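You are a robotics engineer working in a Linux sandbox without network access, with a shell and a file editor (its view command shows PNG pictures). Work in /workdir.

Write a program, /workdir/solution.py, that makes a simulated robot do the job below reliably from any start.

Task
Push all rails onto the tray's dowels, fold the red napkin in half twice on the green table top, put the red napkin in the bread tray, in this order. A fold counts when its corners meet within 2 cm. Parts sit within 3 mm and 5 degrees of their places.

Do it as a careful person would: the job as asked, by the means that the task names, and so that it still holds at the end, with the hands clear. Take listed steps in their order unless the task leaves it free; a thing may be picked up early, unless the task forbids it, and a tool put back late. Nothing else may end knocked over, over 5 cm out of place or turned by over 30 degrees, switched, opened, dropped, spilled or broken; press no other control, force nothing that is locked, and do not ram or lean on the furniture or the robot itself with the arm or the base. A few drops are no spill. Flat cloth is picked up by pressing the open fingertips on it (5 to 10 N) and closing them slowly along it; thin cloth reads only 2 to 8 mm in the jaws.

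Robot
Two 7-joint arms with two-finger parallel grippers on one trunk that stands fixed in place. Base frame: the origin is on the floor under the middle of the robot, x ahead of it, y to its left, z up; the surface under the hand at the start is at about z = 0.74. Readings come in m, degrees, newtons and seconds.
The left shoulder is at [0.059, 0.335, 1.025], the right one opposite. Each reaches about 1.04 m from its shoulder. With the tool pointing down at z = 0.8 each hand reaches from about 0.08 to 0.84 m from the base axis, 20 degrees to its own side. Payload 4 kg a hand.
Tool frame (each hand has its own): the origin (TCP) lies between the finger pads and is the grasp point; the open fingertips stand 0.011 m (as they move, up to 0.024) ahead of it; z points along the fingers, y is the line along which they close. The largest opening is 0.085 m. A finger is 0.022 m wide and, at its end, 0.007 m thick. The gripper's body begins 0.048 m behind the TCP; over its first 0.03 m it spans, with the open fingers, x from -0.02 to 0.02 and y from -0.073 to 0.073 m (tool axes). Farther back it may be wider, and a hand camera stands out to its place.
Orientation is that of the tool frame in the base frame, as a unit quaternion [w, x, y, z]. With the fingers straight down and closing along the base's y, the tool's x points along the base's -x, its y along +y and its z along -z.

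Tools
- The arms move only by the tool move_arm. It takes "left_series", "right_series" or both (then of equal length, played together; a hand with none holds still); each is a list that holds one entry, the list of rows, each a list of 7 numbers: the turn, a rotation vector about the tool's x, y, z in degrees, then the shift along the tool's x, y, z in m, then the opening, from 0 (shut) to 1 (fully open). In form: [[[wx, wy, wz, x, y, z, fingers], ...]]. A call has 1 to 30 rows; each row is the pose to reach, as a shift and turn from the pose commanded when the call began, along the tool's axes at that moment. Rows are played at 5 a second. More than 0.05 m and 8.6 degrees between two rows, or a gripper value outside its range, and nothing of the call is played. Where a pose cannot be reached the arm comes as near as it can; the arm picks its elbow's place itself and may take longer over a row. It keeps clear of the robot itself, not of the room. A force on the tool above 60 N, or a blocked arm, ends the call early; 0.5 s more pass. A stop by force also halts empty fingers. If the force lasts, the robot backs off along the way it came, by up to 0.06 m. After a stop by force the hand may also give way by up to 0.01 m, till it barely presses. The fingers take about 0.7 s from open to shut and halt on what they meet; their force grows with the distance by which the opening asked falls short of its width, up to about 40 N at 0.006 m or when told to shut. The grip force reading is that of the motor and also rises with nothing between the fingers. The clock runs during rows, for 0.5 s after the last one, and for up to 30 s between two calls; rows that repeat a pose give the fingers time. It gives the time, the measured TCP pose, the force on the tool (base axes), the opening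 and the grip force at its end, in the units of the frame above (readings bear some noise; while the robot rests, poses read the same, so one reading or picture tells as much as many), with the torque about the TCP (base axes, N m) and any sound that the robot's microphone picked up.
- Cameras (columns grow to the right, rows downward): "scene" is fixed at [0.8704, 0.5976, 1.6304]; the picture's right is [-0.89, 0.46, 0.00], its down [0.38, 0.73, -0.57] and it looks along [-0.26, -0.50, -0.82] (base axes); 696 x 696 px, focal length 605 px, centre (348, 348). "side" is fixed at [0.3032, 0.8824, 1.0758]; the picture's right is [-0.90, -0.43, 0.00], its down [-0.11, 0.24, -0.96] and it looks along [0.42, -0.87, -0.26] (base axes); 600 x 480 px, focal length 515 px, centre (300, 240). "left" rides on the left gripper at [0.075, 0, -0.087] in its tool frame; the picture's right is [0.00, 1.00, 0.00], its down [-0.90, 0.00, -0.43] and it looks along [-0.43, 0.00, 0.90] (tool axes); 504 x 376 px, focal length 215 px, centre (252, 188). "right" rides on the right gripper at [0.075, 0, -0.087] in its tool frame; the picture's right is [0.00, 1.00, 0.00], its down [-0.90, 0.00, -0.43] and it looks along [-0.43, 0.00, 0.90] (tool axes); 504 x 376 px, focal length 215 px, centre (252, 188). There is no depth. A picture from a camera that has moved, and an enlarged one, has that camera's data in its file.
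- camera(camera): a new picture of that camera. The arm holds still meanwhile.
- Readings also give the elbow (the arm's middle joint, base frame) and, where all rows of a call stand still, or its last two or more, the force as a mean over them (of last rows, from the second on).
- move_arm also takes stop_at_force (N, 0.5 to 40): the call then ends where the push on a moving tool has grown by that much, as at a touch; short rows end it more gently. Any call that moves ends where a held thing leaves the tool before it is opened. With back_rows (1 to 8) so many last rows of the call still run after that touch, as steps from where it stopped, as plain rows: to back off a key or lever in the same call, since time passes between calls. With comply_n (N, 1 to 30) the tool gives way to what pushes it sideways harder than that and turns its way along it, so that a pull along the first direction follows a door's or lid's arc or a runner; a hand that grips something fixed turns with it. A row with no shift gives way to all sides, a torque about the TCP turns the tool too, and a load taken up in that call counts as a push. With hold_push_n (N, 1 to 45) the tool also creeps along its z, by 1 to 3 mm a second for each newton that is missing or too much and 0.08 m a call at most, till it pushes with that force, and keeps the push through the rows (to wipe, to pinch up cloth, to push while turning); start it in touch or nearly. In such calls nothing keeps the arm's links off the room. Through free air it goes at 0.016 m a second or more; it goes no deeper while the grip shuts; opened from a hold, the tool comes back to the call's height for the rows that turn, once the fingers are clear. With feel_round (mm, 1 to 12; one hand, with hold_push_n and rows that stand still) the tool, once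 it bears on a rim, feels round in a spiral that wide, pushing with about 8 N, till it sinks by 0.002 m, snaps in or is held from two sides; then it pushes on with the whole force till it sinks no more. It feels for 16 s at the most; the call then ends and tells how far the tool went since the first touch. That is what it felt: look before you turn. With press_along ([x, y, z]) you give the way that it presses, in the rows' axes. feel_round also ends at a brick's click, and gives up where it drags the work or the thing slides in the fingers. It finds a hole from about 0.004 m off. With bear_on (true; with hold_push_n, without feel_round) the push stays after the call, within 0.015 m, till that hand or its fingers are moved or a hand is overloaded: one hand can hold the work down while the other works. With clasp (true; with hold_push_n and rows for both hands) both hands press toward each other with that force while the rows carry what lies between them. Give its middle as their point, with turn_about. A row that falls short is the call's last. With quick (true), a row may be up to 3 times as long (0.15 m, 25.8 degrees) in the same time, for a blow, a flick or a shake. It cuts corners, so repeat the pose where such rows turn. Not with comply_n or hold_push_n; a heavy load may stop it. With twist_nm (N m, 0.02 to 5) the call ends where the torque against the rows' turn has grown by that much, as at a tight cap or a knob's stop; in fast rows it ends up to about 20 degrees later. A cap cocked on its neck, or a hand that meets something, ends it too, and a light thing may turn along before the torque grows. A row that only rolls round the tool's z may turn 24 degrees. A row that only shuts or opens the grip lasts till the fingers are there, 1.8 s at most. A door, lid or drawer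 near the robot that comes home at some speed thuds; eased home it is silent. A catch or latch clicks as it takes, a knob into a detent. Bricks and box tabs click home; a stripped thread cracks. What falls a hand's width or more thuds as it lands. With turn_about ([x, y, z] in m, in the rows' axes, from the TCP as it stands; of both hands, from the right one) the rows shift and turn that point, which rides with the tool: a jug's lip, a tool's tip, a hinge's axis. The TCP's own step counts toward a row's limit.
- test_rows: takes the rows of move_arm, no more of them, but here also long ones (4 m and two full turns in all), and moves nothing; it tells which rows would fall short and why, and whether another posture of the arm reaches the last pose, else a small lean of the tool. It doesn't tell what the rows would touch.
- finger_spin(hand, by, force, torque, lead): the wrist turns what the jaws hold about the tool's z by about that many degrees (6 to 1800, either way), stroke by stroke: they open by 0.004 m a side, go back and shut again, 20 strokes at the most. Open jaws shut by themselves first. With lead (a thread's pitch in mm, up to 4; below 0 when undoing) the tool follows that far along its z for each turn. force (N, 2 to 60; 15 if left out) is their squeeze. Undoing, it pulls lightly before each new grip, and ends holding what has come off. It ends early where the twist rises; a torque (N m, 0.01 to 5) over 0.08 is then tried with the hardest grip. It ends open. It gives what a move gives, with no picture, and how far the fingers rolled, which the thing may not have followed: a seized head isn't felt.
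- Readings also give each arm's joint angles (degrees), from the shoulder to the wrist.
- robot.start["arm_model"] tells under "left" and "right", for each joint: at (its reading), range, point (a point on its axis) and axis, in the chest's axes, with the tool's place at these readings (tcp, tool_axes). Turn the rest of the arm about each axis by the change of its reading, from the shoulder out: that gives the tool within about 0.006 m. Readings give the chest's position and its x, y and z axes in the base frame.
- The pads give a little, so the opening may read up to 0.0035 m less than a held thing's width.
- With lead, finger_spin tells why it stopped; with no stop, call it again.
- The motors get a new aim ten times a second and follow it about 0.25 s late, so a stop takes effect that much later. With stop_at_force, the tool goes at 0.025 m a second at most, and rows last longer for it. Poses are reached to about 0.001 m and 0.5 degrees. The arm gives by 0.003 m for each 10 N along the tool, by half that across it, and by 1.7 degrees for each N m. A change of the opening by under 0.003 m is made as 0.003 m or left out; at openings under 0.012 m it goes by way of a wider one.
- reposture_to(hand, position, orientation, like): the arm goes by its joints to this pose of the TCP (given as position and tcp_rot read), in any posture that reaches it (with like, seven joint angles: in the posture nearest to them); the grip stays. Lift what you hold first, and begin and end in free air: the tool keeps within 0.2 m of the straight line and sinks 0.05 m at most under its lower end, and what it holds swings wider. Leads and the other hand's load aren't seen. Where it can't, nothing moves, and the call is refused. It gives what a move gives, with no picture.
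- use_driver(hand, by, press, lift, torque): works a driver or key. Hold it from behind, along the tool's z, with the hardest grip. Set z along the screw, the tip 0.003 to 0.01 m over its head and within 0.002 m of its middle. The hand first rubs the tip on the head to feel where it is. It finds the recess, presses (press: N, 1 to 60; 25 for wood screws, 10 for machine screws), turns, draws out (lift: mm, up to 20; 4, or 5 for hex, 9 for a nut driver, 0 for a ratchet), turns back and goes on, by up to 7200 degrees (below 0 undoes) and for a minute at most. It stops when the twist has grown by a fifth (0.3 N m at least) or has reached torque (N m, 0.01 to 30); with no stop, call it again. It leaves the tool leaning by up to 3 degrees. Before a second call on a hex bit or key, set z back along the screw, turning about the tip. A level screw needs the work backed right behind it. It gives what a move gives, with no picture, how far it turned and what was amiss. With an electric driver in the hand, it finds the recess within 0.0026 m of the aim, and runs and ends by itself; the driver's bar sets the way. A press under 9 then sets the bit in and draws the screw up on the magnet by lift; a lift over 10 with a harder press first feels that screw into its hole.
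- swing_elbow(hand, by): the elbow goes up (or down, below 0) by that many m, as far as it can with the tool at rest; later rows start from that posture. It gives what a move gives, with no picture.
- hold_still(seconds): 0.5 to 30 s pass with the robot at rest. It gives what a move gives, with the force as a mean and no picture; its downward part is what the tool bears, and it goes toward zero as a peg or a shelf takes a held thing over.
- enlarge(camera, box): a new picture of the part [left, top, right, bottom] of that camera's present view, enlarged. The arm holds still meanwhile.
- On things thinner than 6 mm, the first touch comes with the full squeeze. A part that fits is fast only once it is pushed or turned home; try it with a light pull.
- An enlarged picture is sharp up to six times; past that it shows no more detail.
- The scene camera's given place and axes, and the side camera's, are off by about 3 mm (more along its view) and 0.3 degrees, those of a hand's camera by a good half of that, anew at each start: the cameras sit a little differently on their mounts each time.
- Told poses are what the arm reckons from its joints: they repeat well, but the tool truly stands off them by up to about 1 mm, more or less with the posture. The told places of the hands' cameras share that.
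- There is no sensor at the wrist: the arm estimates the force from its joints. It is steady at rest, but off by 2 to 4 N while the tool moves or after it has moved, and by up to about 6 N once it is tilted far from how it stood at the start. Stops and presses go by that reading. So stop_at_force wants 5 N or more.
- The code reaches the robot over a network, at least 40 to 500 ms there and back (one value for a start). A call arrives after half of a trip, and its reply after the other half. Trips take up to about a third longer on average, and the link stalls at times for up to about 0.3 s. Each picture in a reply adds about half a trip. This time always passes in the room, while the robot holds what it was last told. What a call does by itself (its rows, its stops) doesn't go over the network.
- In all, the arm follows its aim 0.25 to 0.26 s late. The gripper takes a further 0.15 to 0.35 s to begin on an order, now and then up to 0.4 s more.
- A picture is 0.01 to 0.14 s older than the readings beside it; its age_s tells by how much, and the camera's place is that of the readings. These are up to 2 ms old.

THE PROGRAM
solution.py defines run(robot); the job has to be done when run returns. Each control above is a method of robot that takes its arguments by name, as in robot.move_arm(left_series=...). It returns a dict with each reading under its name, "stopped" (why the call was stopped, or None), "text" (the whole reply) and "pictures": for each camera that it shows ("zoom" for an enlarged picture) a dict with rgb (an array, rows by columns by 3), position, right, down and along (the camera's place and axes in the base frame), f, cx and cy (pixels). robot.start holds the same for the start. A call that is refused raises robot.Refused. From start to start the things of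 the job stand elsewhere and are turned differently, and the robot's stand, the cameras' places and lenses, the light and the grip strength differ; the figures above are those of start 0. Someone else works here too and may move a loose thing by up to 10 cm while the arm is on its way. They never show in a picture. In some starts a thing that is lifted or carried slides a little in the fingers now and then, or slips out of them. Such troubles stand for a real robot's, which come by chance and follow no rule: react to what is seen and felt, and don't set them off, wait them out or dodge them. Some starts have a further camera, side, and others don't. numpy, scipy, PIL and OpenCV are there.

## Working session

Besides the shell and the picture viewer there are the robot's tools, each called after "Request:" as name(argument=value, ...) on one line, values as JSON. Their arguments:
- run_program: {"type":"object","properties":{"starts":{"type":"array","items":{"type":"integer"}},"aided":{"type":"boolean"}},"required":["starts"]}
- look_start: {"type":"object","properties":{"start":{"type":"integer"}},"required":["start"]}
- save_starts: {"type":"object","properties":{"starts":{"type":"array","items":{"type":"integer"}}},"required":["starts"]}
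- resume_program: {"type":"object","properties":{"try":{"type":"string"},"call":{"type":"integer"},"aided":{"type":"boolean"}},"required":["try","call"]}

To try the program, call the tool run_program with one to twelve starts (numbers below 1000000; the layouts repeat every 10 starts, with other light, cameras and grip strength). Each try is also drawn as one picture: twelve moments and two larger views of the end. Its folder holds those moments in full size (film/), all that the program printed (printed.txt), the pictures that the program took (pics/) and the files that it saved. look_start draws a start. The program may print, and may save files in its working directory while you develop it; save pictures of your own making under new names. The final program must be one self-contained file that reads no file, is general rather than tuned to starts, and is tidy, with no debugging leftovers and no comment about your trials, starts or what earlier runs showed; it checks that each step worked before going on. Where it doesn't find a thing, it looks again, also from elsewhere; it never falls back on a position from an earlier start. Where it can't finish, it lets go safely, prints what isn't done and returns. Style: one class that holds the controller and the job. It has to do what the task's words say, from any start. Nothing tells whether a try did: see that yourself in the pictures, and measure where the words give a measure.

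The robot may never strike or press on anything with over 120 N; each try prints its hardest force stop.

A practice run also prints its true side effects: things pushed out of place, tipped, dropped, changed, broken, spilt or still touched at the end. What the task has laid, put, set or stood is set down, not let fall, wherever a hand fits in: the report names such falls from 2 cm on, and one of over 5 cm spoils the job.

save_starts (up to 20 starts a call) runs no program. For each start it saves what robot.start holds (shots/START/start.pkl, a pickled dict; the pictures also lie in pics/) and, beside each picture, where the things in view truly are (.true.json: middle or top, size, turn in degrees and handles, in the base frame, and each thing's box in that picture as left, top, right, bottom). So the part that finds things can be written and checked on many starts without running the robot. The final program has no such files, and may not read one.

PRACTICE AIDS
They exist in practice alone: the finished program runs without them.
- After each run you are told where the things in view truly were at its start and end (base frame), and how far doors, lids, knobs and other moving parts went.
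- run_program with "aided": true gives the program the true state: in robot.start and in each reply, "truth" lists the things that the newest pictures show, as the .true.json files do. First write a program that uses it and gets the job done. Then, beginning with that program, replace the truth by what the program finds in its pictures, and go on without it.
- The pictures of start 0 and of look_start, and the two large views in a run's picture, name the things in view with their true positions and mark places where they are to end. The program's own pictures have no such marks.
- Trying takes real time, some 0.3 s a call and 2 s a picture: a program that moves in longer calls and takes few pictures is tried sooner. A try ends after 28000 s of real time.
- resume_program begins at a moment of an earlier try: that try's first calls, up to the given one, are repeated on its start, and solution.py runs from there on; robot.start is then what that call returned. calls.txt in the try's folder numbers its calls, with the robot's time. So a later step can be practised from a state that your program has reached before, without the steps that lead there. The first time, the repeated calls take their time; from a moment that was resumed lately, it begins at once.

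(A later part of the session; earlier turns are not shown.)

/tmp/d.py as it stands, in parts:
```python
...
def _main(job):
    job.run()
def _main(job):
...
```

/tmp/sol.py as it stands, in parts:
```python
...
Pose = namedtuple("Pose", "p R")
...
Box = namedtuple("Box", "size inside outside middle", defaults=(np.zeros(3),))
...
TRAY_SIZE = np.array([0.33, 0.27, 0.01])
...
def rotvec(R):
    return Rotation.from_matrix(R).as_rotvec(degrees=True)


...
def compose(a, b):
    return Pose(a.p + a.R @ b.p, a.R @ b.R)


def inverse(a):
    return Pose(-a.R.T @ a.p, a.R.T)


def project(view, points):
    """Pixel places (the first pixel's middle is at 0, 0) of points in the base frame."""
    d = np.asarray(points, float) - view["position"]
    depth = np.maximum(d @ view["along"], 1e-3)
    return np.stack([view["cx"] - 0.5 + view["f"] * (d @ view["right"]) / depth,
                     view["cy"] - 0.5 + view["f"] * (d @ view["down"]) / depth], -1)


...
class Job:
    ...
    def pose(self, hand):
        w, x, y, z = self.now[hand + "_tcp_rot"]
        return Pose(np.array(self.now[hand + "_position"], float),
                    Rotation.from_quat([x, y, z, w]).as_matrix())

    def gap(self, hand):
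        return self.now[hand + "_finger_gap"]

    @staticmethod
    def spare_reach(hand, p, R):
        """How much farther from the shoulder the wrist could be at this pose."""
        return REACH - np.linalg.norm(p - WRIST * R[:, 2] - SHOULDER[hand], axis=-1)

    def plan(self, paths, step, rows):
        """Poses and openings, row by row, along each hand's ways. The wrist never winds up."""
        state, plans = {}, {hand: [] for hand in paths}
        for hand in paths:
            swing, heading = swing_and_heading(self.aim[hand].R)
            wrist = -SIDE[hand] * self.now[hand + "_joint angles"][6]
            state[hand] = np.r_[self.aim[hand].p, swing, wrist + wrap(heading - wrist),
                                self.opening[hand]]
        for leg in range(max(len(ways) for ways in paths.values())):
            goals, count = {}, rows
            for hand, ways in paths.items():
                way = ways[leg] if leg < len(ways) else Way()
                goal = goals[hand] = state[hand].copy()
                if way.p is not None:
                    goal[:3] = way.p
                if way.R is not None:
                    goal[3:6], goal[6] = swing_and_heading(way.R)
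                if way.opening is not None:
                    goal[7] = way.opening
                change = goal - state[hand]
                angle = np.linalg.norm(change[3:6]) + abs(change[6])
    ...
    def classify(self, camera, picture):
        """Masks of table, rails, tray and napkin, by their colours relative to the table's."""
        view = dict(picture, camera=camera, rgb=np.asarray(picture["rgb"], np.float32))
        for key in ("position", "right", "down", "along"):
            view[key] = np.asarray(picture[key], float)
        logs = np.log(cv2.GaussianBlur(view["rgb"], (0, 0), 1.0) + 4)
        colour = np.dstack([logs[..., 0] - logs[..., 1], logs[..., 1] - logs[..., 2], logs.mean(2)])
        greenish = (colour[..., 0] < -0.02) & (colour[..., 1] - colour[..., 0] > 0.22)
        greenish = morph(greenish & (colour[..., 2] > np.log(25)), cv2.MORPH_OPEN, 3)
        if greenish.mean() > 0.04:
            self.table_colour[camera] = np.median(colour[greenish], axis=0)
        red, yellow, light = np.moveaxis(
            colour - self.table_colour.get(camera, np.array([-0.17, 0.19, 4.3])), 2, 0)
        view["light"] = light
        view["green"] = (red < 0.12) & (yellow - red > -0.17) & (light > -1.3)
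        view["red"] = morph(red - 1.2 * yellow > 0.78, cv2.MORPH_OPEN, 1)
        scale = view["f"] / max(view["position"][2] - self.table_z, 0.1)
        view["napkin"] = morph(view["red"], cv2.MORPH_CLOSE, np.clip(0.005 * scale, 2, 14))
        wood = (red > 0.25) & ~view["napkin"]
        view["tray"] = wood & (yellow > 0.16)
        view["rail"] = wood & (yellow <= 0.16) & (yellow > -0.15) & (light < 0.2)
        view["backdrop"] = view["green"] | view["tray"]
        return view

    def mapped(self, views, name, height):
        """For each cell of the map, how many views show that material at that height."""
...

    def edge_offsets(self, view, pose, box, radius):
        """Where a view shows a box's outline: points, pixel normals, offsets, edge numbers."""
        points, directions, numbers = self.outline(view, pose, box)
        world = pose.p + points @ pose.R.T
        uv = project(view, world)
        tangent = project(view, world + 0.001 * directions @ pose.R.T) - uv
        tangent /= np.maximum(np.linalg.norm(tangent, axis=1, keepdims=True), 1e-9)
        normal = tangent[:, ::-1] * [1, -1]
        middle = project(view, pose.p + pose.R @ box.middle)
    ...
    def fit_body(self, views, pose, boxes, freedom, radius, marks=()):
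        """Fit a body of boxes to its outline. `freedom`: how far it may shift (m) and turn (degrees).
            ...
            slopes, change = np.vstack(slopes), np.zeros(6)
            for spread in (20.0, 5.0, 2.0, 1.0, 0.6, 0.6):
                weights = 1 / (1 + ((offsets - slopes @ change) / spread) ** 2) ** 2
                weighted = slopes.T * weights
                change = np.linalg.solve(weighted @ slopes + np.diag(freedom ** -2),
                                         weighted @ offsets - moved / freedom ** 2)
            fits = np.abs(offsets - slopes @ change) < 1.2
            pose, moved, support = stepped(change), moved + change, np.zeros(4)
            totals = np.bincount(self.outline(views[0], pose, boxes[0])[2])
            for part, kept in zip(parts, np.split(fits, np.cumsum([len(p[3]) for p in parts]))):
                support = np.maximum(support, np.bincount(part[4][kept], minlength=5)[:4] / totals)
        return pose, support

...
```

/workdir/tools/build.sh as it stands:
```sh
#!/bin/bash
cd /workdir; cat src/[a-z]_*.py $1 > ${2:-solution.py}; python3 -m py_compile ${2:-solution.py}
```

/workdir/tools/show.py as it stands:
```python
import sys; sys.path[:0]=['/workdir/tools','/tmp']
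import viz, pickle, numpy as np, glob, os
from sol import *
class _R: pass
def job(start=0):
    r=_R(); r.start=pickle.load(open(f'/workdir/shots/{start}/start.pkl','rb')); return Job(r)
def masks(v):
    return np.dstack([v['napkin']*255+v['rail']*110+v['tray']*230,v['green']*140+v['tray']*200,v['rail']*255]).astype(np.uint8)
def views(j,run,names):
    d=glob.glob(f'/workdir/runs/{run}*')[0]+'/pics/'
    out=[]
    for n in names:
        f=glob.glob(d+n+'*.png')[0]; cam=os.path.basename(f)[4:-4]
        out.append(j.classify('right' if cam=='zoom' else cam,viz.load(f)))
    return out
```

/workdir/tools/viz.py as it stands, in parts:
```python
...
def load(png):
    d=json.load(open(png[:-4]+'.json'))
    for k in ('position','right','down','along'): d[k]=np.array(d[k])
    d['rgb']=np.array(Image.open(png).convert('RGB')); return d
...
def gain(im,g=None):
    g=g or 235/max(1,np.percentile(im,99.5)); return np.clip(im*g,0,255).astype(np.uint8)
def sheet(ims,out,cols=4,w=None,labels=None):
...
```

Request:
run_program(starts=[0,1,2,3,4,5,6,7], aided=true)

```text
start 0: the program ran to its end; ended at 15 s after 13 calls; force stops 0; side effects: none; picture: runs/010_start0/film.png
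truly, at the start (base frame, m): short tray rail middle [0.644, 0.134, 0.755], turned 4.0 degrees; short tray rail middle [0.663, 0.295, 0.755], turned -179.0 degrees; short tray rail middle [0.706, 0.21, 0.755], turned 12.0 degrees; long tray rail middle [0.709, 0.053, 0.755], turned 8.0 degrees; long tray rail middle [0.765, 0.38, 0.755], turned 3.0 degrees; red napkin middle [0.696, -0.08, 0.758], its own corners [[0.727, -0.055, 0.741], [0.767, -0.117, 0.759], [0.688, -0.214, 0.741], [0.616, 0.012, 0.741]], 32% lying open; green table top top [0.77, -0.08, 0.74], turned -90.0 degrees; bread tray inside top [0.675, -0.415, 0.752], turned -90.0 degrees; bread tray middle [0.71, -0.415, 0.758], turned -90.0 degrees
truly, at the end (base frame, m): short tray rail middle [0.644, 0.134, 0.755], turned 4.0 degrees; short tray rail middle [0.663, 0.295, 0.755], turned -179.0 degrees; short tray rail middle [0.706, 0.21, 0.755], turned 12.0 degrees; long tray rail middle [0.709, 0.053, 0.755], turned 8.0 degrees; long tray rail middle [0.765, 0.38, 0.755], turned 3.0 degrees; red napkin middle [0.696, -0.08, 0.758], its own corners [[0.727, -0.055, 0.741], [0.767, -0.117, 0.759], [0.688, -0.214, 0.741], [0.616, 0.012, 0.741]], 32% lying open; green table top top [0.77, -0.08, 0.74], turned -90.0 degrees; bread tray inside top [0.675, -0.415, 0.752], turned -90.0 degrees; bread tray middle [0.71, -0.415, 0.758], turned -90.0 degrees
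  < fit_body = (P([ 0.7097 -0.4141  0.747 ]|[ 0.2 -0.  -0. ]), [0.     1.     0.7015 0.9552]) [call 5 cpu 0.0]
< find_tray = None [call 5 cpu 0.3]
   tray P([ 0.7097 -0.4141  0.747 ]|[ 0.2 -0.  -0. ]) err mm [-0.3  0.9] true yaw -90.0 tilt 0 table_z 0.7400
END call 13 t 14.5

start 1: the program ran to its end; ended at 18 s after 13 calls; force stops 0; side effects: none; picture: runs/010_start1/film.png
truly, at the start (base frame, m): short tray rail middle [0.658, 0.085, 0.755], turned -162.0 degrees; short tray rail middle [0.747, 0.191, 0.755], turned 179.0 degrees; short tray rail middle [0.71, 0.241, 0.755], turned 0.0 degrees; long tray rail middle [0.72, 0.303, 0.755], turned -8.0 degrees; long tray rail middle [0.691, 0.423, 0.755], turned -13.0 degrees; red napkin middle [0.696, -0.08, 0.758], its own corners [[0.727, -0.055, 0.741], [0.767, -0.117, 0.759], [0.688, -0.214, 0.741], [0.616, 0.012, 0.741]], 32% lying open; green table top top [0.77, -0.08, 0.74], turned -90.0 degrees; bread tray inside top [0.675, -0.415, 0.752], turned -90.0 degrees; bread tray middle [0.71, -0.415, 0.758], turned -90.0 degrees
truly, at the end (base frame, m): short tray rail middle [0.658, 0.085, 0.755], turned -162.0 degrees; short tray rail middle [0.747, 0.191, 0.755], turned 179.0 degrees; short tray rail middle [0.71, 0.241, 0.755], turned 0.0 degrees; long tray rail middle [0.72, 0.303, 0.755], turned -8.0 degrees; long tray rail middle [0.691, 0.423, 0.755], turned -13.0 degrees; red napkin middle [0.696, -0.08, 0.758], its own corners [[0.727, -0.055, 0.741], [0.767, -0.117, 0.759], [0.688, -0.214, 0.741], [0.616, 0.012, 0.741]], 32% lying open; green table top top [0.77, -0.08, 0.74], turned -90.0 degrees; bread tray inside top [0.675, -0.415, 0.752], turned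 -90.0 degrees; bread tray middle [0.71, -0.415, 0.758], turned -90.0 degrees
  < fit_body = (P([ 0.7076 -0.4176  0.747 ]|[-0.2  0.  -0. ]), [0.     0.9756 0.7015 0.0299]) [call 5 cpu 0.0]
< find_tray = None [call 5 cpu 0.3]
   tray P([ 0.7076 -0.4176  0.747 ]|[-0.2  0.  -0. ]) err mm [-2.4 -2.6] true yaw -90.0 tilt 0 table_z 0.7400
END call 13 t 17.4

start 2: the program ran to its end; ended at 16 s after 13 calls; force stops 0; side effects: none; picture: runs/010_start2/film.png
truly, at the start (base frame, m): short tray rail middle [0.731, 0.133, 0.755], turned 172.0 degrees; short tray rail middle [0.701, 0.193, 0.755], turned 5.0 degrees; short tray rail middle [0.691, 0.261, 0.755], turned 3.0 degrees; long tray rail middle [0.739, 0.313, 0.755], turned -2.0 degrees; long tray rail middle [0.78, 0.397, 0.755], turned 9.0 degrees; red napkin middle [0.689, -0.113, 0.753], its own corners [[0.724, -0.092, 0.74], [0.78, -0.139, 0.757], [0.687, -0.262, 0.741], [0.578, -0.015, 0.741]], 38% lying open; green table top top [0.77, -0.08, 0.74], turned -90.0 degrees; bread tray inside top [0.675, -0.415, 0.752], turned -90.0 degrees; bread tray middle [0.71, -0.415, 0.758], turned -90.0 degrees
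truly, at the end (base frame, m): short tray rail middle [0.731, 0.133, 0.755], turned 172.0 degrees; short tray rail middle [0.701, 0.193, 0.755], turned 5.0 degrees; short tray rail middle [0.691, 0.261, 0.755], turned 3.0 degrees; long tray rail middle [0.739, 0.313, 0.755], turned -2.0 degrees; long tray rail middle [0.78, 0.397, 0.755], turned 9.0 degrees; red napkin middle [0.689, -0.113, 0.753], its own corners [[0.724, -0.092, 0.74], [0.78, -0.139, 0.757], [0.687, -0.262, 0.741], [0.578, -0.015, 0.741]], 38% lying open; green table top top [0.77, -0.08, 0.74], turned -90.0 degrees; bread tray inside top [0.675, -0.415, 0.752], turned -90.0 degrees; bread tray middle [0.71, -0.415, 0.758], turned -90.0 degrees
  < fit_body = (P([ 0.7102 -0.4162  0.747 ]|[-0.1 -0.  -0. ]), [0.     0.9756 1.     0.7761]) [call 5 cpu 0.0]
< find_tray = None [call 5 cpu 0.3]
   tray P([ 0.7102 -0.4162  0.747 ]|[-0.1 -0.  -0. ]) err mm [ 0.2 -1.2] true yaw -90.0 tilt 0 table_z 0.7400
END call 13 t 15.9

start 3: the program ran to its end; ended at 19 s after 13 calls; force stops 0; side effects: none; picture: runs/010_start3/film.png
truly, at the start (base frame, m): short tray rail middle [0.714, 0.057, 0.755], turned 26.0 degrees; short tray rail middle [0.641, 0.372, 0.755], turned -151.0 degrees; short tray rail middle [0.694, 0.165, 0.755], turned 12.0 degrees; long tray rail middle [0.701, 0.235, 0.755], turned -4.0 degrees; long tray rail middle [0.726, 0.281, 0.755], turned -1.0 degrees; red napkin middle [0.696, -0.13, 0.758], its own corners [[0.727, -0.105, 0.741], [0.767, -0.167, 0.759], [0.688, -0.264, 0.741], [0.616, -0.038, 0.741]], 32% lying open; green table top top [0.77, -0.13, 0.74], turned -90.0 degrees; bread tray inside top [0.675, -0.465, 0.752], turned -90.0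 degrees; bread tray middle [0.71, -0.465, 0.758], turned -90.0 degrees
truly, at the end (base frame, m): short tray rail middle [0.714, 0.057, 0.755], turned 26.0 degrees; short tray rail middle [0.641, 0.372, 0.755], turned -151.0 degrees; short tray rail middle [0.694, 0.165, 0.755], turned 12.0 degrees; long tray rail middle [0.701, 0.235, 0.755], turned -4.0 degrees; long tray rail middle [0.726, 0.281, 0.755], turned -1.0 degrees; red napkin middle [0.696, -0.13, 0.758], its own corners [[0.727, -0.105, 0.741], [0.767, -0.167, 0.759], [0.688, -0.264, 0.741], [0.616, -0.038, 0.741]], 32% lying open; green table top top [0.77, -0.13, 0.74], turned -90.0 degrees; bread tray inside top [0.675, -0.465, 0.752], turned -90.0 degrees; bread tray middle [0.71, -0.465, 0.758], turned -90.0 degrees
  < fit_body = (P([ 0.7125 -0.4663  0.747 ]|[ 0.2  0.  -0. ]), [0.     0.9512 0.6866 0.9552]) [call 5 cpu 0.0]
< find_tray = None [call 5 cpu 0.2]
   tray P([ 0.7125 -0.4663  0.747 ]|[ 0.2  0.  -0. ]) err mm [ 2.5 -1.3] true yaw -90.0 tilt 0 table_z 0.7400
END call 13 t 18.5

start 4: the program ran to its end; ended at 16 s after 13 calls; force stops 0; side effects: none; picture: runs/010_start4/film.png
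truly, at the start (base frame, m): short tray rail middle [0.707, -0.051, 0.755], turned -1.0 degrees; short tray rail middle [0.811, 0.026, 0.755], turned 6.0 degrees; short tray rail middle [0.693, 0.123, 0.755], turned -167.0 degrees; long tray rail middle [0.71, 0.189, 0.755], turned 0.0 degrees; long tray rail middle [0.777, 0.321, 0.755], turned 2.0 degrees; red napkin middle [0.634, -0.218, 0.755], its own corners [[0.674, -0.182, 0.741], [0.724, -0.252, 0.76], [0.641, -0.31, 0.741], [0.537, -0.122, 0.742]], 36% lying open; green table top top [0.77, -0.18, 0.74], turned -90.0 degrees; bread tray inside top [0.675, -0.515, 0.752], turned -90.0 degrees
truly, at the end (base frame, m): short tray rail middle [0.707, -0.051, 0.755], turned -1.0 degrees; short tray rail middle [0.811, 0.026, 0.755], turned 6.0 degrees; short tray rail middle [0.693, 0.123, 0.755], turned -167.0 degrees; long tray rail middle [0.71, 0.189, 0.755], turned 0.0 degrees; long tray rail middle [0.777, 0.321, 0.755], turned 2.0 degrees; red napkin middle [0.634, -0.218, 0.755], its own corners [[0.674, -0.182, 0.741], [0.724, -0.252, 0.76], [0.641, -0.31, 0.741], [0.537, -0.122, 0.742]], 36% lying open; green table top top [0.77, -0.18, 0.74], turned -90.0 degrees; bread tray inside top [0.675, -0.515, 0.752], turned -90.0 degrees; bread tray middle [0.71, -0.515, 0.758], turned -90.0 degrees
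  < fit_body = (P([ 0.7072 -0.5139  0.747 ]|[ 0.  0. -0.]), [0.     0.9878 0.5373 0.9552]) [call 5 cpu 0.0]
< find_tray = None [call 5 cpu 0.2]
END call 13 t 16.0

start 5: the program ran to its end; ended at 15 s after 13 calls; force stops 0; side effects: none; picture: runs/010_start5/film.png
truly, at the start (base frame, m): short tray rail middle [0.709, 0.079, 0.755], turned 175.0 degrees; short tray rail middle [0.717, 0.154, 0.755], turned 12.0 degrees; short tray rail middle [0.645, 0.233, 0.755], turned 3.0 degrees; long tray rail middle [0.736, 0.31, 0.755], turned -7.0 degrees; long tray rail middle [0.739, 0.38, 0.755], turned 176.0 degrees; red napkin middle [0.696, -0.08, 0.758], its own corners [[0.727, -0.055, 0.741], [0.767, -0.117, 0.759], [0.688, -0.214, 0.741], [0.616, 0.012, 0.741]], 32% lying open; green table top top [0.77, -0.08, 0.74], turned -90.0 degrees; bread tray inside top [0.675, -0.415, 0.752], turned -90.0 degrees; bread tray middle [0.71, -0.415, 0.758], turned -90.0 degrees
truly, at the end (base frame, m): short tray rail middle [0.709, 0.079, 0.755], turned 175.0 degrees; short tray rail middle [0.717, 0.154, 0.755], turned 12.0 degrees; short tray rail middle [0.645, 0.233, 0.755], turned 3.0 degrees; long tray rail middle [0.736, 0.31, 0.755], turned -7.0 degrees; long tray rail middle [0.739, 0.38, 0.755], turned 176.0 degrees; red napkin middle [0.696, -0.08, 0.758], its own corners [[0.727, -0.055, 0.741], [0.767, -0.117, 0.759], [0.688, -0.214, 0.741], [0.616, 0.012, 0.741]], 32% lying open; green table top top [0.77, -0.08, 0.74], turned -90.0 degrees; bread tray inside top [0.675, -0.415, 0.752], turned -90.0 degrees; bread tray middle [0.71, -0.415, 0.758], turned -90.0 degrees
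  < fit_body = (P([ 0.7185 -0.4162  0.747 ]|[ 0.5  0.  -0. ]), [0.0122 0.6098 0.8657 0.9701]) [call 5 cpu 0.0]
< find_tray = None [call 5 cpu 0.3]
   tray P([ 0.7185 -0.4162  0.747 ]|[ 0.5  0.  -0. ]) err mm [ 8.5 -1.2] true yaw -90.0 tilt 0 table_z 0.7400
END call 13 t 15.1

start 6: the program ran to its end; ended at 21 s after 13 calls; force stops 0; side effects: none; picture: runs/010_start6/film.png
truly, at the start (base frame, m): short tray rail middle [0.667, 0.16, 0.755], turned -16.0 degrees; short tray rail middle [0.724, 0.508, 0.755], turned -177.0 degrees; short tray rail middle [0.641, 0.263, 0.755], turned -17.0 degrees; long tray rail middle [0.741, 0.343, 0.755], turned 4.0 degrees; long tray rail middle [0.71, 0.387, 0.755], turned 0.0 degrees; red napkin middle [0.696, -0.03, 0.758], its own corners [[0.727, -0.005, 0.741], [0.767, -0.067, 0.759], [0.688, -0.164, 0.741], [0.616, 0.062, 0.741]], 32% lying open; green table top top [0.77, -0.03, 0.74], turned -90.0 degrees; bread tray inside top [0.675, -0.365, 0.752], turned -90.0 degrees
truly, at the end (base frame, m): short tray rail middle [0.667, 0.16, 0.755], turned -16.0 degrees; short tray rail middle [0.724, 0.508, 0.755], turned -177.0 degrees; short tray rail middle [0.641, 0.263, 0.755], turned -17.0 degrees; long tray rail middle [0.741, 0.343, 0.755], turned 4.0 degrees; long tray rail middle [0.71, 0.387, 0.755], turned 0.0 degrees; red napkin middle [0.696, -0.03, 0.758], its own corners [[0.727, -0.005, 0.741], [0.767, -0.067, 0.759], [0.688, -0.164, 0.741], [0.616, 0.062, 0.741]], 32% lying open; green table top top [0.77, -0.03, 0.74], turned -90.0 degrees; bread tray inside top [0.675, -0.365, 0.752], turned -90.0 degrees; bread tray middle [0.71, -0.365, 0.758], turned -90.0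 degrees
  < fit_body = (P([ 0.7097 -0.3637  0.747 ]|[-0. -0. -0.]), [0.878  0.8171 0.7015 0.194 ]) [call 5 cpu 0.0]
< find_tray = None [call 5 cpu 0.3]
   tray P([ 0.7097 -0.3637  0.747 ]|[-0. -0. -0.]) err mm [-0.3  1.3] true yaw -90.0 tilt 0 table_z 0.7400
END call 13 t 19.7

start 7: the program ran to its end; ended at 15 s after 13 calls; force stops 0; side effects: none; picture: runs/010_start7/film.png
truly, at the start (base frame, m): short tray rail middle [0.693, 0.104, 0.755], turned 164.0 degrees; short tray rail middle [0.675, 0.19, 0.755], turned -2.0 degrees; short tray rail middle [0.747, 0.251, 0.755], turned -2.0 degrees; long tray rail middle [0.733, 0.306, 0.755], turned 4.0 degrees; long tray rail middle [0.815, 0.382, 0.755], turned -7.0 degrees; red napkin middle [0.659, -0.129, 0.753], its own corners [[0.69, -0.109, 0.741], [0.746, -0.174, 0.756], [0.667, -0.251, 0.742], [0.57, -0.011, 0.741]], 35% lying open; green table top top [0.77, -0.08, 0.74], turned -90.0 degrees; bread tray inside top [0.675, -0.415, 0.752], turned -90.0 degrees
truly, at the end (base frame, m): short tray rail middle [0.693, 0.104, 0.755], turned 164.0 degrees; short tray rail middle [0.675, 0.19, 0.755], turned -2.0 degrees; short tray rail middle [0.747, 0.251, 0.755], turned -2.0 degrees; long tray rail middle [0.733, 0.306, 0.755], turned 4.0 degrees; long tray rail middle [0.815, 0.382, 0.755], turned -7.0 degrees; red napkin middle [0.659, -0.129, 0.753], its own corners [[0.69, -0.109, 0.741], [0.746, -0.174, 0.756], [0.667, -0.251, 0.742], [0.57, -0.011, 0.741]], 35% lying open; green table top top [0.77, -0.08, 0.74], turned -90.0 degrees; bread tray inside top [0.675, -0.415, 0.752], turned -90.0 degrees; bread tray middle [0.71, -0.415, 0.758], turned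 -90.0 degrees
  < fit_body = (P([ 0.7061 -0.4167  0.747 ]|[-0.1  0.   0. ]), [0.     0.8537 0.     0.7612]) [call 5 cpu 0.0]
< find_tray = None [call 5 cpu 0.3]
   tray P([ 0.7061 -0.4167  0.747 ]|[-0.1  0.   0. ]) err mm [-3.9 -1.7] true yaw -90.0 tilt 0 table_z 0.7400
END call 13 t 14.5
```

```bash
cd /workdir
ls runs/010_start0; python3 - <<'E'
import sys; sys.path[:0]=['/workdir/tools']
from show import *
ims=[]
for s in (0,1,5,7):
    out,tr=pickle.load(open(f'runs/010_start{s}/cal.pkl','rb'))
    ims+=[viz.gain(out[1]['rgb']),viz.gain(out[3]['rgb'])]
viz.sheet(ims,'/tmp/m.png',4,380)
E
```

```text
cal.pkl
calls.txt
film
film.png
pics
printed.txt
solution.py
```

View /tmp/m.png

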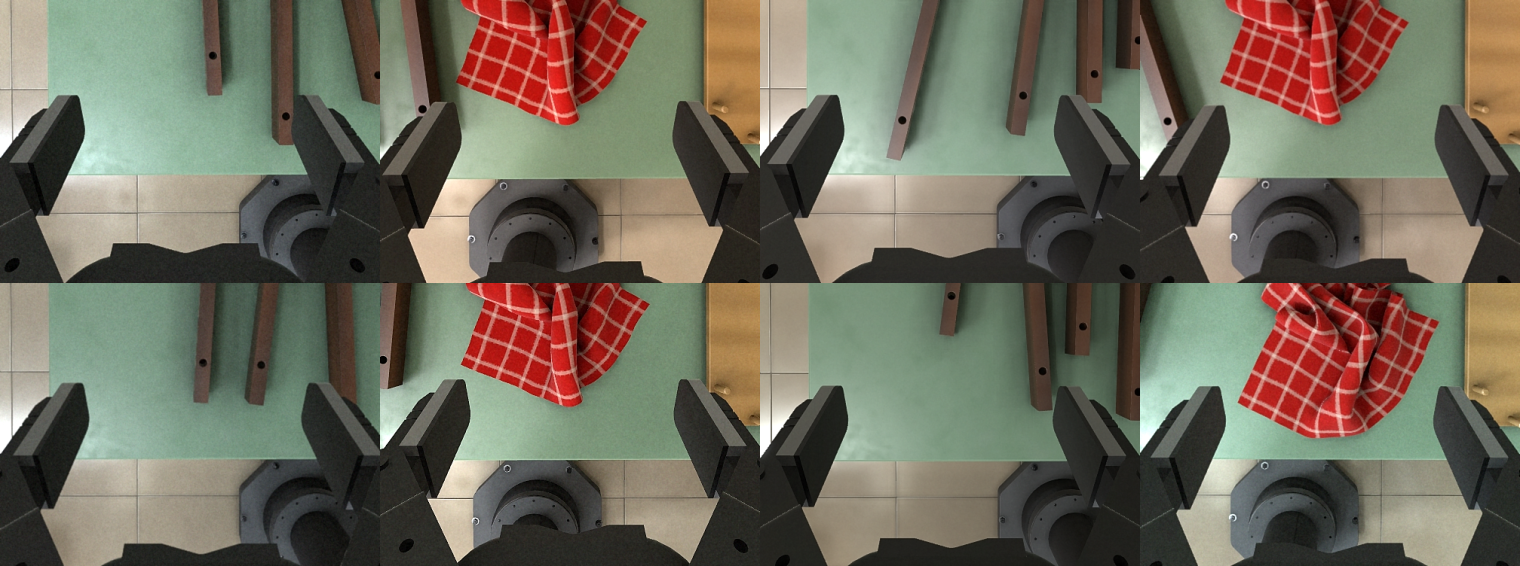

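```bash
cd /workdir && python3 - <<'E'
p='src/c_vision.py'; s=open(p).read()
a=s.index('    @staticmethod\n    def outline'); b=s.index('    def edge_offsets')
s=s[:a]+'''    @staticmethod
    def outline(view, pose, box):
        """Points (body frame) on a box's outline in a view, their edges' directions and sides."""
        eye, half = pose.R.T @ (view["position"] - pose.p) - box.middle, box.size / 2
        points, directions, sides = [], [], []
        for axis, a, b in ((0, 1, 2), (1, 0, 2), (2, 0, 1)):
            places = np.linspace(-1, 1, max(int(box.size[axis] / 0.004), 7))
            for i, j in ((-1, -1), (-1, 1), (1, -1), (1, 1)):
                if (i * eye[a] > half[a]) != (j * eye[b] > half[b]):
                    edge = np.zeros((len(places), 3))
                    edge[:, axis] = places * max(half[axis] - 0.003, half[axis] / 2)
                    edge[:, a], edge[:, b] = i * half[a], j * half[b]
                    points.append(edge + box.middle)
                    directions.append(np.tile(np.eye(3)[axis], (len(places), 1)))
                    sides.append(np.full(len(places), min(2 * axis + (i > 0), 4)))
        return np.vstack(points), np.vstack(directions), np.concatenate(sides)

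'''+s[b:]
s=s.replace("totals = np.bincount(self.outline(views[0], pose, boxes[0])[2])","totals = np.maximum(boxes[0].size[[0, 0, 1, 1]] // 0.004, 7)")
s=s.replace('''        view["backdrop"] =''','''        view["other"] = ~view["green"]
        view["backdrop"] =''')
open(p,'w').write(s)
E
tools/build.sh "" /tmp/sol.py && cat > /tmp/t.py <<'E'
import sys; sys.path[:0]=['/workdir/tools']
from show import *
np.set_printoptions(precision=2,suppress=True,linewidth=200)
NOM=Pose(np.array([0.075,0,-0.087]),None)
for s in range(8):
    out,tr=pickle.load(open(f'/workdir/runs/010_start{s}/cal.pkl','rb')); j=job(s)
    tray=[t for t in tr if t['name']=='bread tray'][0]['centre']; T=Pose(np.r_[tray[:2],0.747],np.eye(3))
    line=''
    for o in out:
        t=Pose(*o['tool']); v=j.classify(o['hand'],dict(o['view'],rgb=o['rgb']))
        told=t.R.T@(v['position']-t.p)
        if o['box']:
            boxes=[Box(np.array([0.022,0.007,0.0375]),'other','green',np.array([0,sg*(o['gap']/2+0.0035),0.011-0.01875])) for sg in(-1,1)]
            q,sup=j.fit_body([v],t,boxes,[.01,.01,.01,0,0,0],0.008)
            line+=' %s fing %s %s'%(o['hand'][0],(told-t.R.T@(q.p-t.p))*1000,sup)
        elif o is out[4] or o is out[5]:
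            q,sup=j.fit_body([v],T,[Box(TRAY_SIZE,'tray','green')],[.02,.02,.02,1,1,2],0.02)
            C=Pose(v['position'],np.stack([v['right'],v['down'],v['along']],1))
            true=compose(T,compose(inverse(q),C))
            line+=' | tray %s rot %s'%(t.R.T@(true.p-t.p)*1000,t.R.T@rotvec(true.R@C.R.T))
    print(s,'f %.0f'%out[0]['view']['f'],told*1000,line)
E
python3 /tmp/t.py
```

```text
0 f 215 [ 76.1   -0.49 -87.06]  l fing [ 72.79  -0.79 -83.49] [0.   0.14 0.   1.57] r fing [ 77.18   0.94 -86.42] [0.86 1.   0.   1.  ] | tray [ 76.     0.82 -87.9 ] rot [-0.27  0.19  0.23] | tray [ 76.9    1.1  -87.55] rot [-0.19 -0.01  0.26]
1 f 215 [ 75.98   0.42 -87.27]  l fing [ 75.24   0.76 -86.43] [0.14 0.43 0.   1.43] r fing [ 81.34  -0.86 -88.64] [0.86 0.86 0.   1.86] | tray [ 79.97  -1.1  -90.58] rot [-0.05  0.15 -0.03] | tray [ 80.01  -1.37 -90.67] rot [ 0.1  -0.02  0.01]
2 f 215 [ 76.06   0.65 -87.23]  l fing [ 73.6    0.03 -84.81] [1.   0.86 0.   0.  ] r fing [ 75.15   2.13 -84.61] [0.86 0.14 0.   2.  ] | tray [ 75.24   2.59 -85.9 ] rot [-0.14 -0.2  -0.02] | tray [ 73.93   0.82 -86.65] rot [-0.21  0.22 -0.08]
3 f 215 [ 75.53  -0.91 -87.48]  l fing [ 79.85  -0.08 -91.16] [0.   0.29 0.   0.57] r fing [ 75.13   0.1  -85.28] [0.   0.29 0.   1.86] | tray [ 75.83   0.49 -88.53] rot [ 0.03 -0.16 -0.1 ] | tray [ 75.29  -1.47 -88.72] rot [-0.17  0.04 -0.05]
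4 f 215 [ 75.8    0.72 -87.28]  l fing [ 72.68   1.89 -83.49] [0.14 0.43 0.   1.  ] r fing [ 75.24  -1.45 -83.33] [0.   0.14 0.   1.  ] | tray [ 78.57   0.17 -90.78] rot [-0.15  0.05 -0.14] | tray [ 78.01  -0.58 -90.93] rot [-0.15  0.12 -0.02]
5 f 215 [ 75.53   0.92 -87.49]  l fing [ 75.08  -1.67 -83.4 ] [0.29 0.29 0.   1.43] r fing [ 77.68  -0.36 -89.38] [0.86 0.14 0.   1.86] | tray [ 77.13   0.4  -92.43] rot [0.14 0.06 0.12] | tray [ 76.73  -1.53 -92.63] rot [0.08 0.23 0.06]
6 f 215 [ 75.68   1.32 -87.86]  l fing [ 74.32  -1.86 -86.35] [0.   0.29 0.   1.57] r fing [ 73.61   2.43 -80.99] [0.   0.14 0.   1.  ] | tray [ 74.56   2.28 -84.18] rot [-0.11 -0.28  0.03] | tray [ 72.92   1.8  -85.16] rot [-0.46  0.28 -0.06]
7 f 215 [ 75.32  -0.35 -87.16]  l fing [ 78.53   0.05 -86.98] [0.14 0.14 0.   1.  ] r fing [ 78.1    0.33 -85.95] [1.   0.14 0.   1.86] | tray [ 79.37  -0.59 -89.33] rot [-0.05 -0.1  -0.17] | tray [ 78.13  -1.61 -89.99] rot [-0.17 -0.04 -0.18]
```

```bash
cd /workdir && cat > /tmp/t2.py <<'E'
import sys; sys.path[:0]=['/workdir/tools']
from show import *
ims=[]
for s,m in ((0,[76.4,1,-87.7]),(1,[80,-1.2,-90.6]),(4,[78.3,-0.2,-90.8]),(5,[77,-0.5,-92.5])):
    out,tr=pickle.load(open(f'/workdir/runs/010_start{s}/cal.pkl','rb')); j=job(s)
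    o=out[3]; t=Pose(*o['tool']); v=j.classify('right',dict(o['view'],rgb=o['rgb'])); v['position']=t.p+t.R@np.array(m)/1000
    print(o['gap'])
    K=5
    for sg,x0 in((-1,20),(1,374)):
        im=cv2.resize(viz.gain(o['rgb'])[110:220,x0:x0+110],None,fx=K,fy=K,interpolation=cv2.INTER_CUBIC)
        b=Box(np.array([0.022,0.007,0.0375]),'other','green',np.array([0,sg*(o['gap']/2+0.0035),0.011-0.01875]))
        uv=project(v,t.p+j.outline(v,t,b)[0]@t.R.T)
        for u in uv: cv2.circle(im,tuple(np.round((u-[x0,110]+0.5)*K).astype(int)),2,(255,255,0),-1)
        ims.append(im)
viz.sheet(ims,'/tmp/m.png',4,380)
E
python3 /tmp/t2.py
```

```text
0.0853
0.0853
0.0853
0.0852
```

View /tmp/m.png

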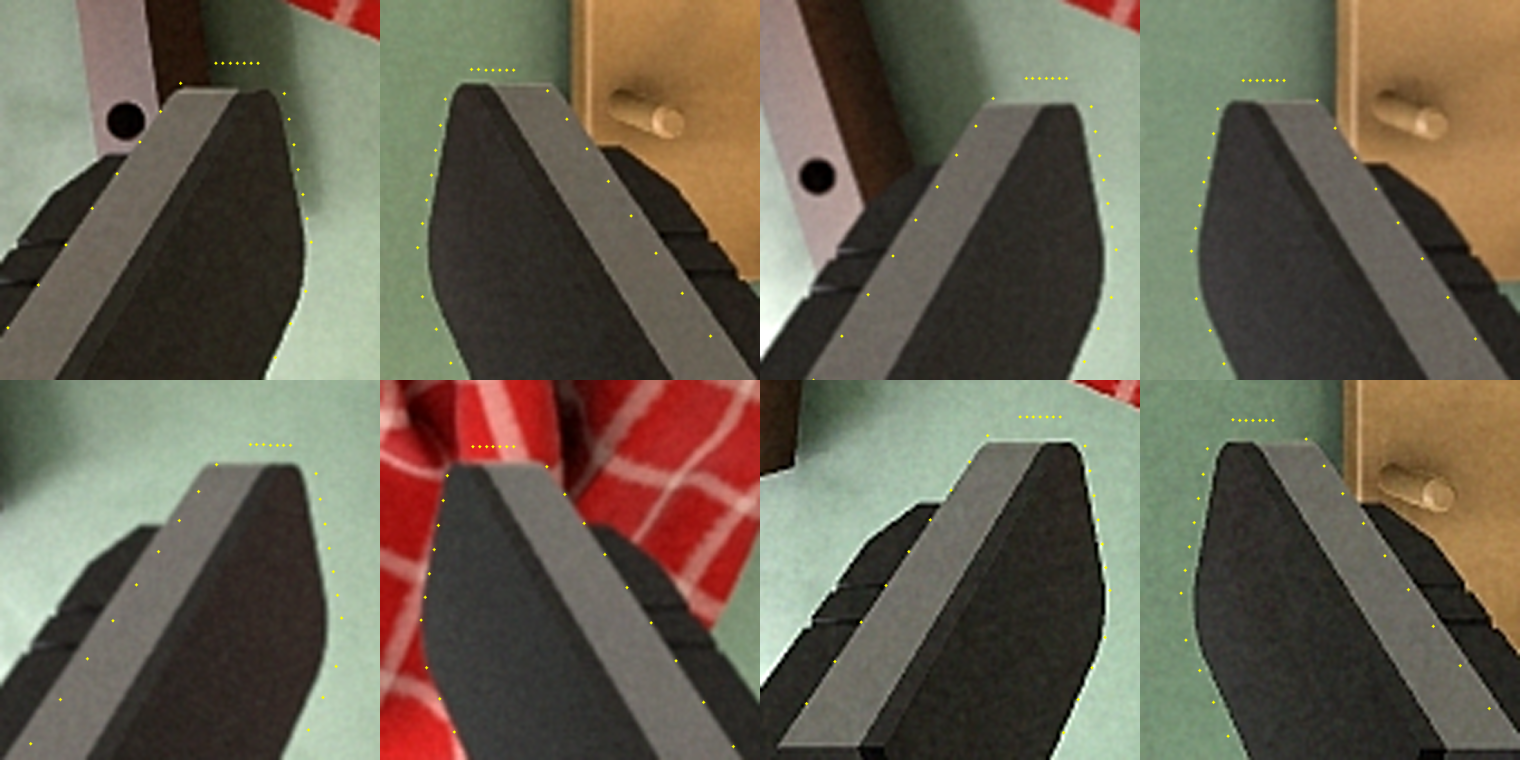

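```bash
cd /workdir && python3 - <<'E'
p='src/c_vision.py'; s=open(p).read()
s=s.replace('''        view["other"] = ~view["green"]
''','')
s=s.replace('''        view["backdrop"] = view["green"] | view["tray"]
''','''        view["backdrop"] = view["green"] | view["tray"]
        view["coloured"] = view["backdrop"] | view["napkin"]
        view["dull"] = ~view["coloured"]
''')
open(p,'w').write(s)
E
tools/build.sh "" /tmp/sol.py && cat > /tmp/t.py <<'E'
import sys; sys.path[:0]=['/workdir/tools']
from show import *
np.set_printoptions(precision=2,suppress=True,linewidth=200)
D=[]
for s in range(8):
    out,tr=pickle.load(open(f'/workdir/runs/010_start{s}/cal.pkl','rb')); j=job(s)
    tray=[t for t in tr if t['name']=='bread tray'][0]['centre']; T=Pose(np.r_[tray[:2],0.747],np.eye(3))
    V=[j.classify(o['hand'],dict(o['view'],rgb=o['rgb'])) for o in out]; ref=[]
    for o,v in list(zip(out,V))[4:]:
            t=Pose(*o['tool'])
            q,sup=j.fit_body([v],T,[Box(TRAY_SIZE,'tray','green')],[.02,.02,.02,.01,.01,2],0.02)
            C=Pose(v['position'],np.stack([v['right'],v['down'],v['along']],1))
            true=compose(T,compose(inverse(q),C)); ref.append(t.R.T@(true.p-t.p)*1000)
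    D.append((j,out,V,np.mean(ref,0)))
for tip,dy,w in ((0.011,0,.022),(0.0095,0.0004,.022),(0.0085,0.0004,.022),(0.009,0.0004,.021),(0.0085,0.0001,.022)):
    E=[];S=[];L=[]
    for j,out,V,ref in D:
      for k in (1,3):
        o,v=out[k],V[k]; t=Pose(*o['tool'])
        boxes=[Box(np.array([w,0.007,0.03]),'dull','coloured',np.array([0,sg*(o['gap']/2+0.0035+dy),tip-0.015])) for sg in(-1,1)]
        q,sup=j.fit_body([v],t,boxes,[.01,.01,.01,0,0,0],0.008)
        m=(t.R.T@(v['position']-q.p))*1000; S.append(sup)
        if k==3: E.append(m-ref)
        else: L.append(m)
    print(tip,dy,w,'bias',np.mean(E,0),'sd',np.std(E,0),'sup',np.mean(S,0),np.min(S,0),'left mean',np.mean(L,0))
    if tip==0.0085: print(np.array(E).T)
E
python3 /tmp/t.py
```

```text
0.011 0 0.022 bias [-0.16 -0.33  2.81] sd [0.23 0.64 0.65] sup [0.15 0.35 0.   1.36] [0.   0.14 0.   0.  ] left mean [ 74.96  -0.55 -85.11]
0.0095 0.0004 0.022 bias [ 0.53 -0.3   0.28] sd [0.26 0.62 0.59] sup [0.2  0.29 0.   1.29] [0.   0.14 0.   0.  ] left mean [ 75.68  -0.44 -87.57]
0.0085 0.0004 0.022 bias [ 0.53 -0.31 -0.72] sd [0.26 0.61 0.58] sup [0.2  0.29 0.   1.29] [0.   0.14 0.   0.  ] left mean [ 75.39  -0.27 -88.14]
[[ 0.32  0.67  0.55  0.86  0.05  0.35  0.85  0.63]
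 [-1.05  0.36 -1.    0.1  -0.57  0.7  -0.82 -0.17]
 [-1.56 -0.29 -0.81 -0.37 -1.13 -0.44 -1.43  0.24]]
0.009 0.0004 0.021 bias [ 0.5  -0.24 -0.94] sd [0.41 0.64 0.72] sup [0.54 0.53 0.   1.32] [0. 0. 0. 0.] left mean [ 75.06  -0.4  -87.63]
0.0085 0.0001 0.022 bias [ 0.01 -0.3   0.06] sd [0.2  0.64 0.64] sup [0.16 0.3  0.   1.37] [0.   0.14 0.   0.  ] left mean [ 74.89  -0.34 -87.47]
[[-0.11  0.1  -0.01  0.06 -0.35 -0.11  0.38  0.13]
 [-1.06  0.38 -1.01  0.27 -0.58  0.66 -0.9  -0.18]
 [-0.87  0.5   0.02  0.75 -0.47  0.26 -0.7   0.96]]
```

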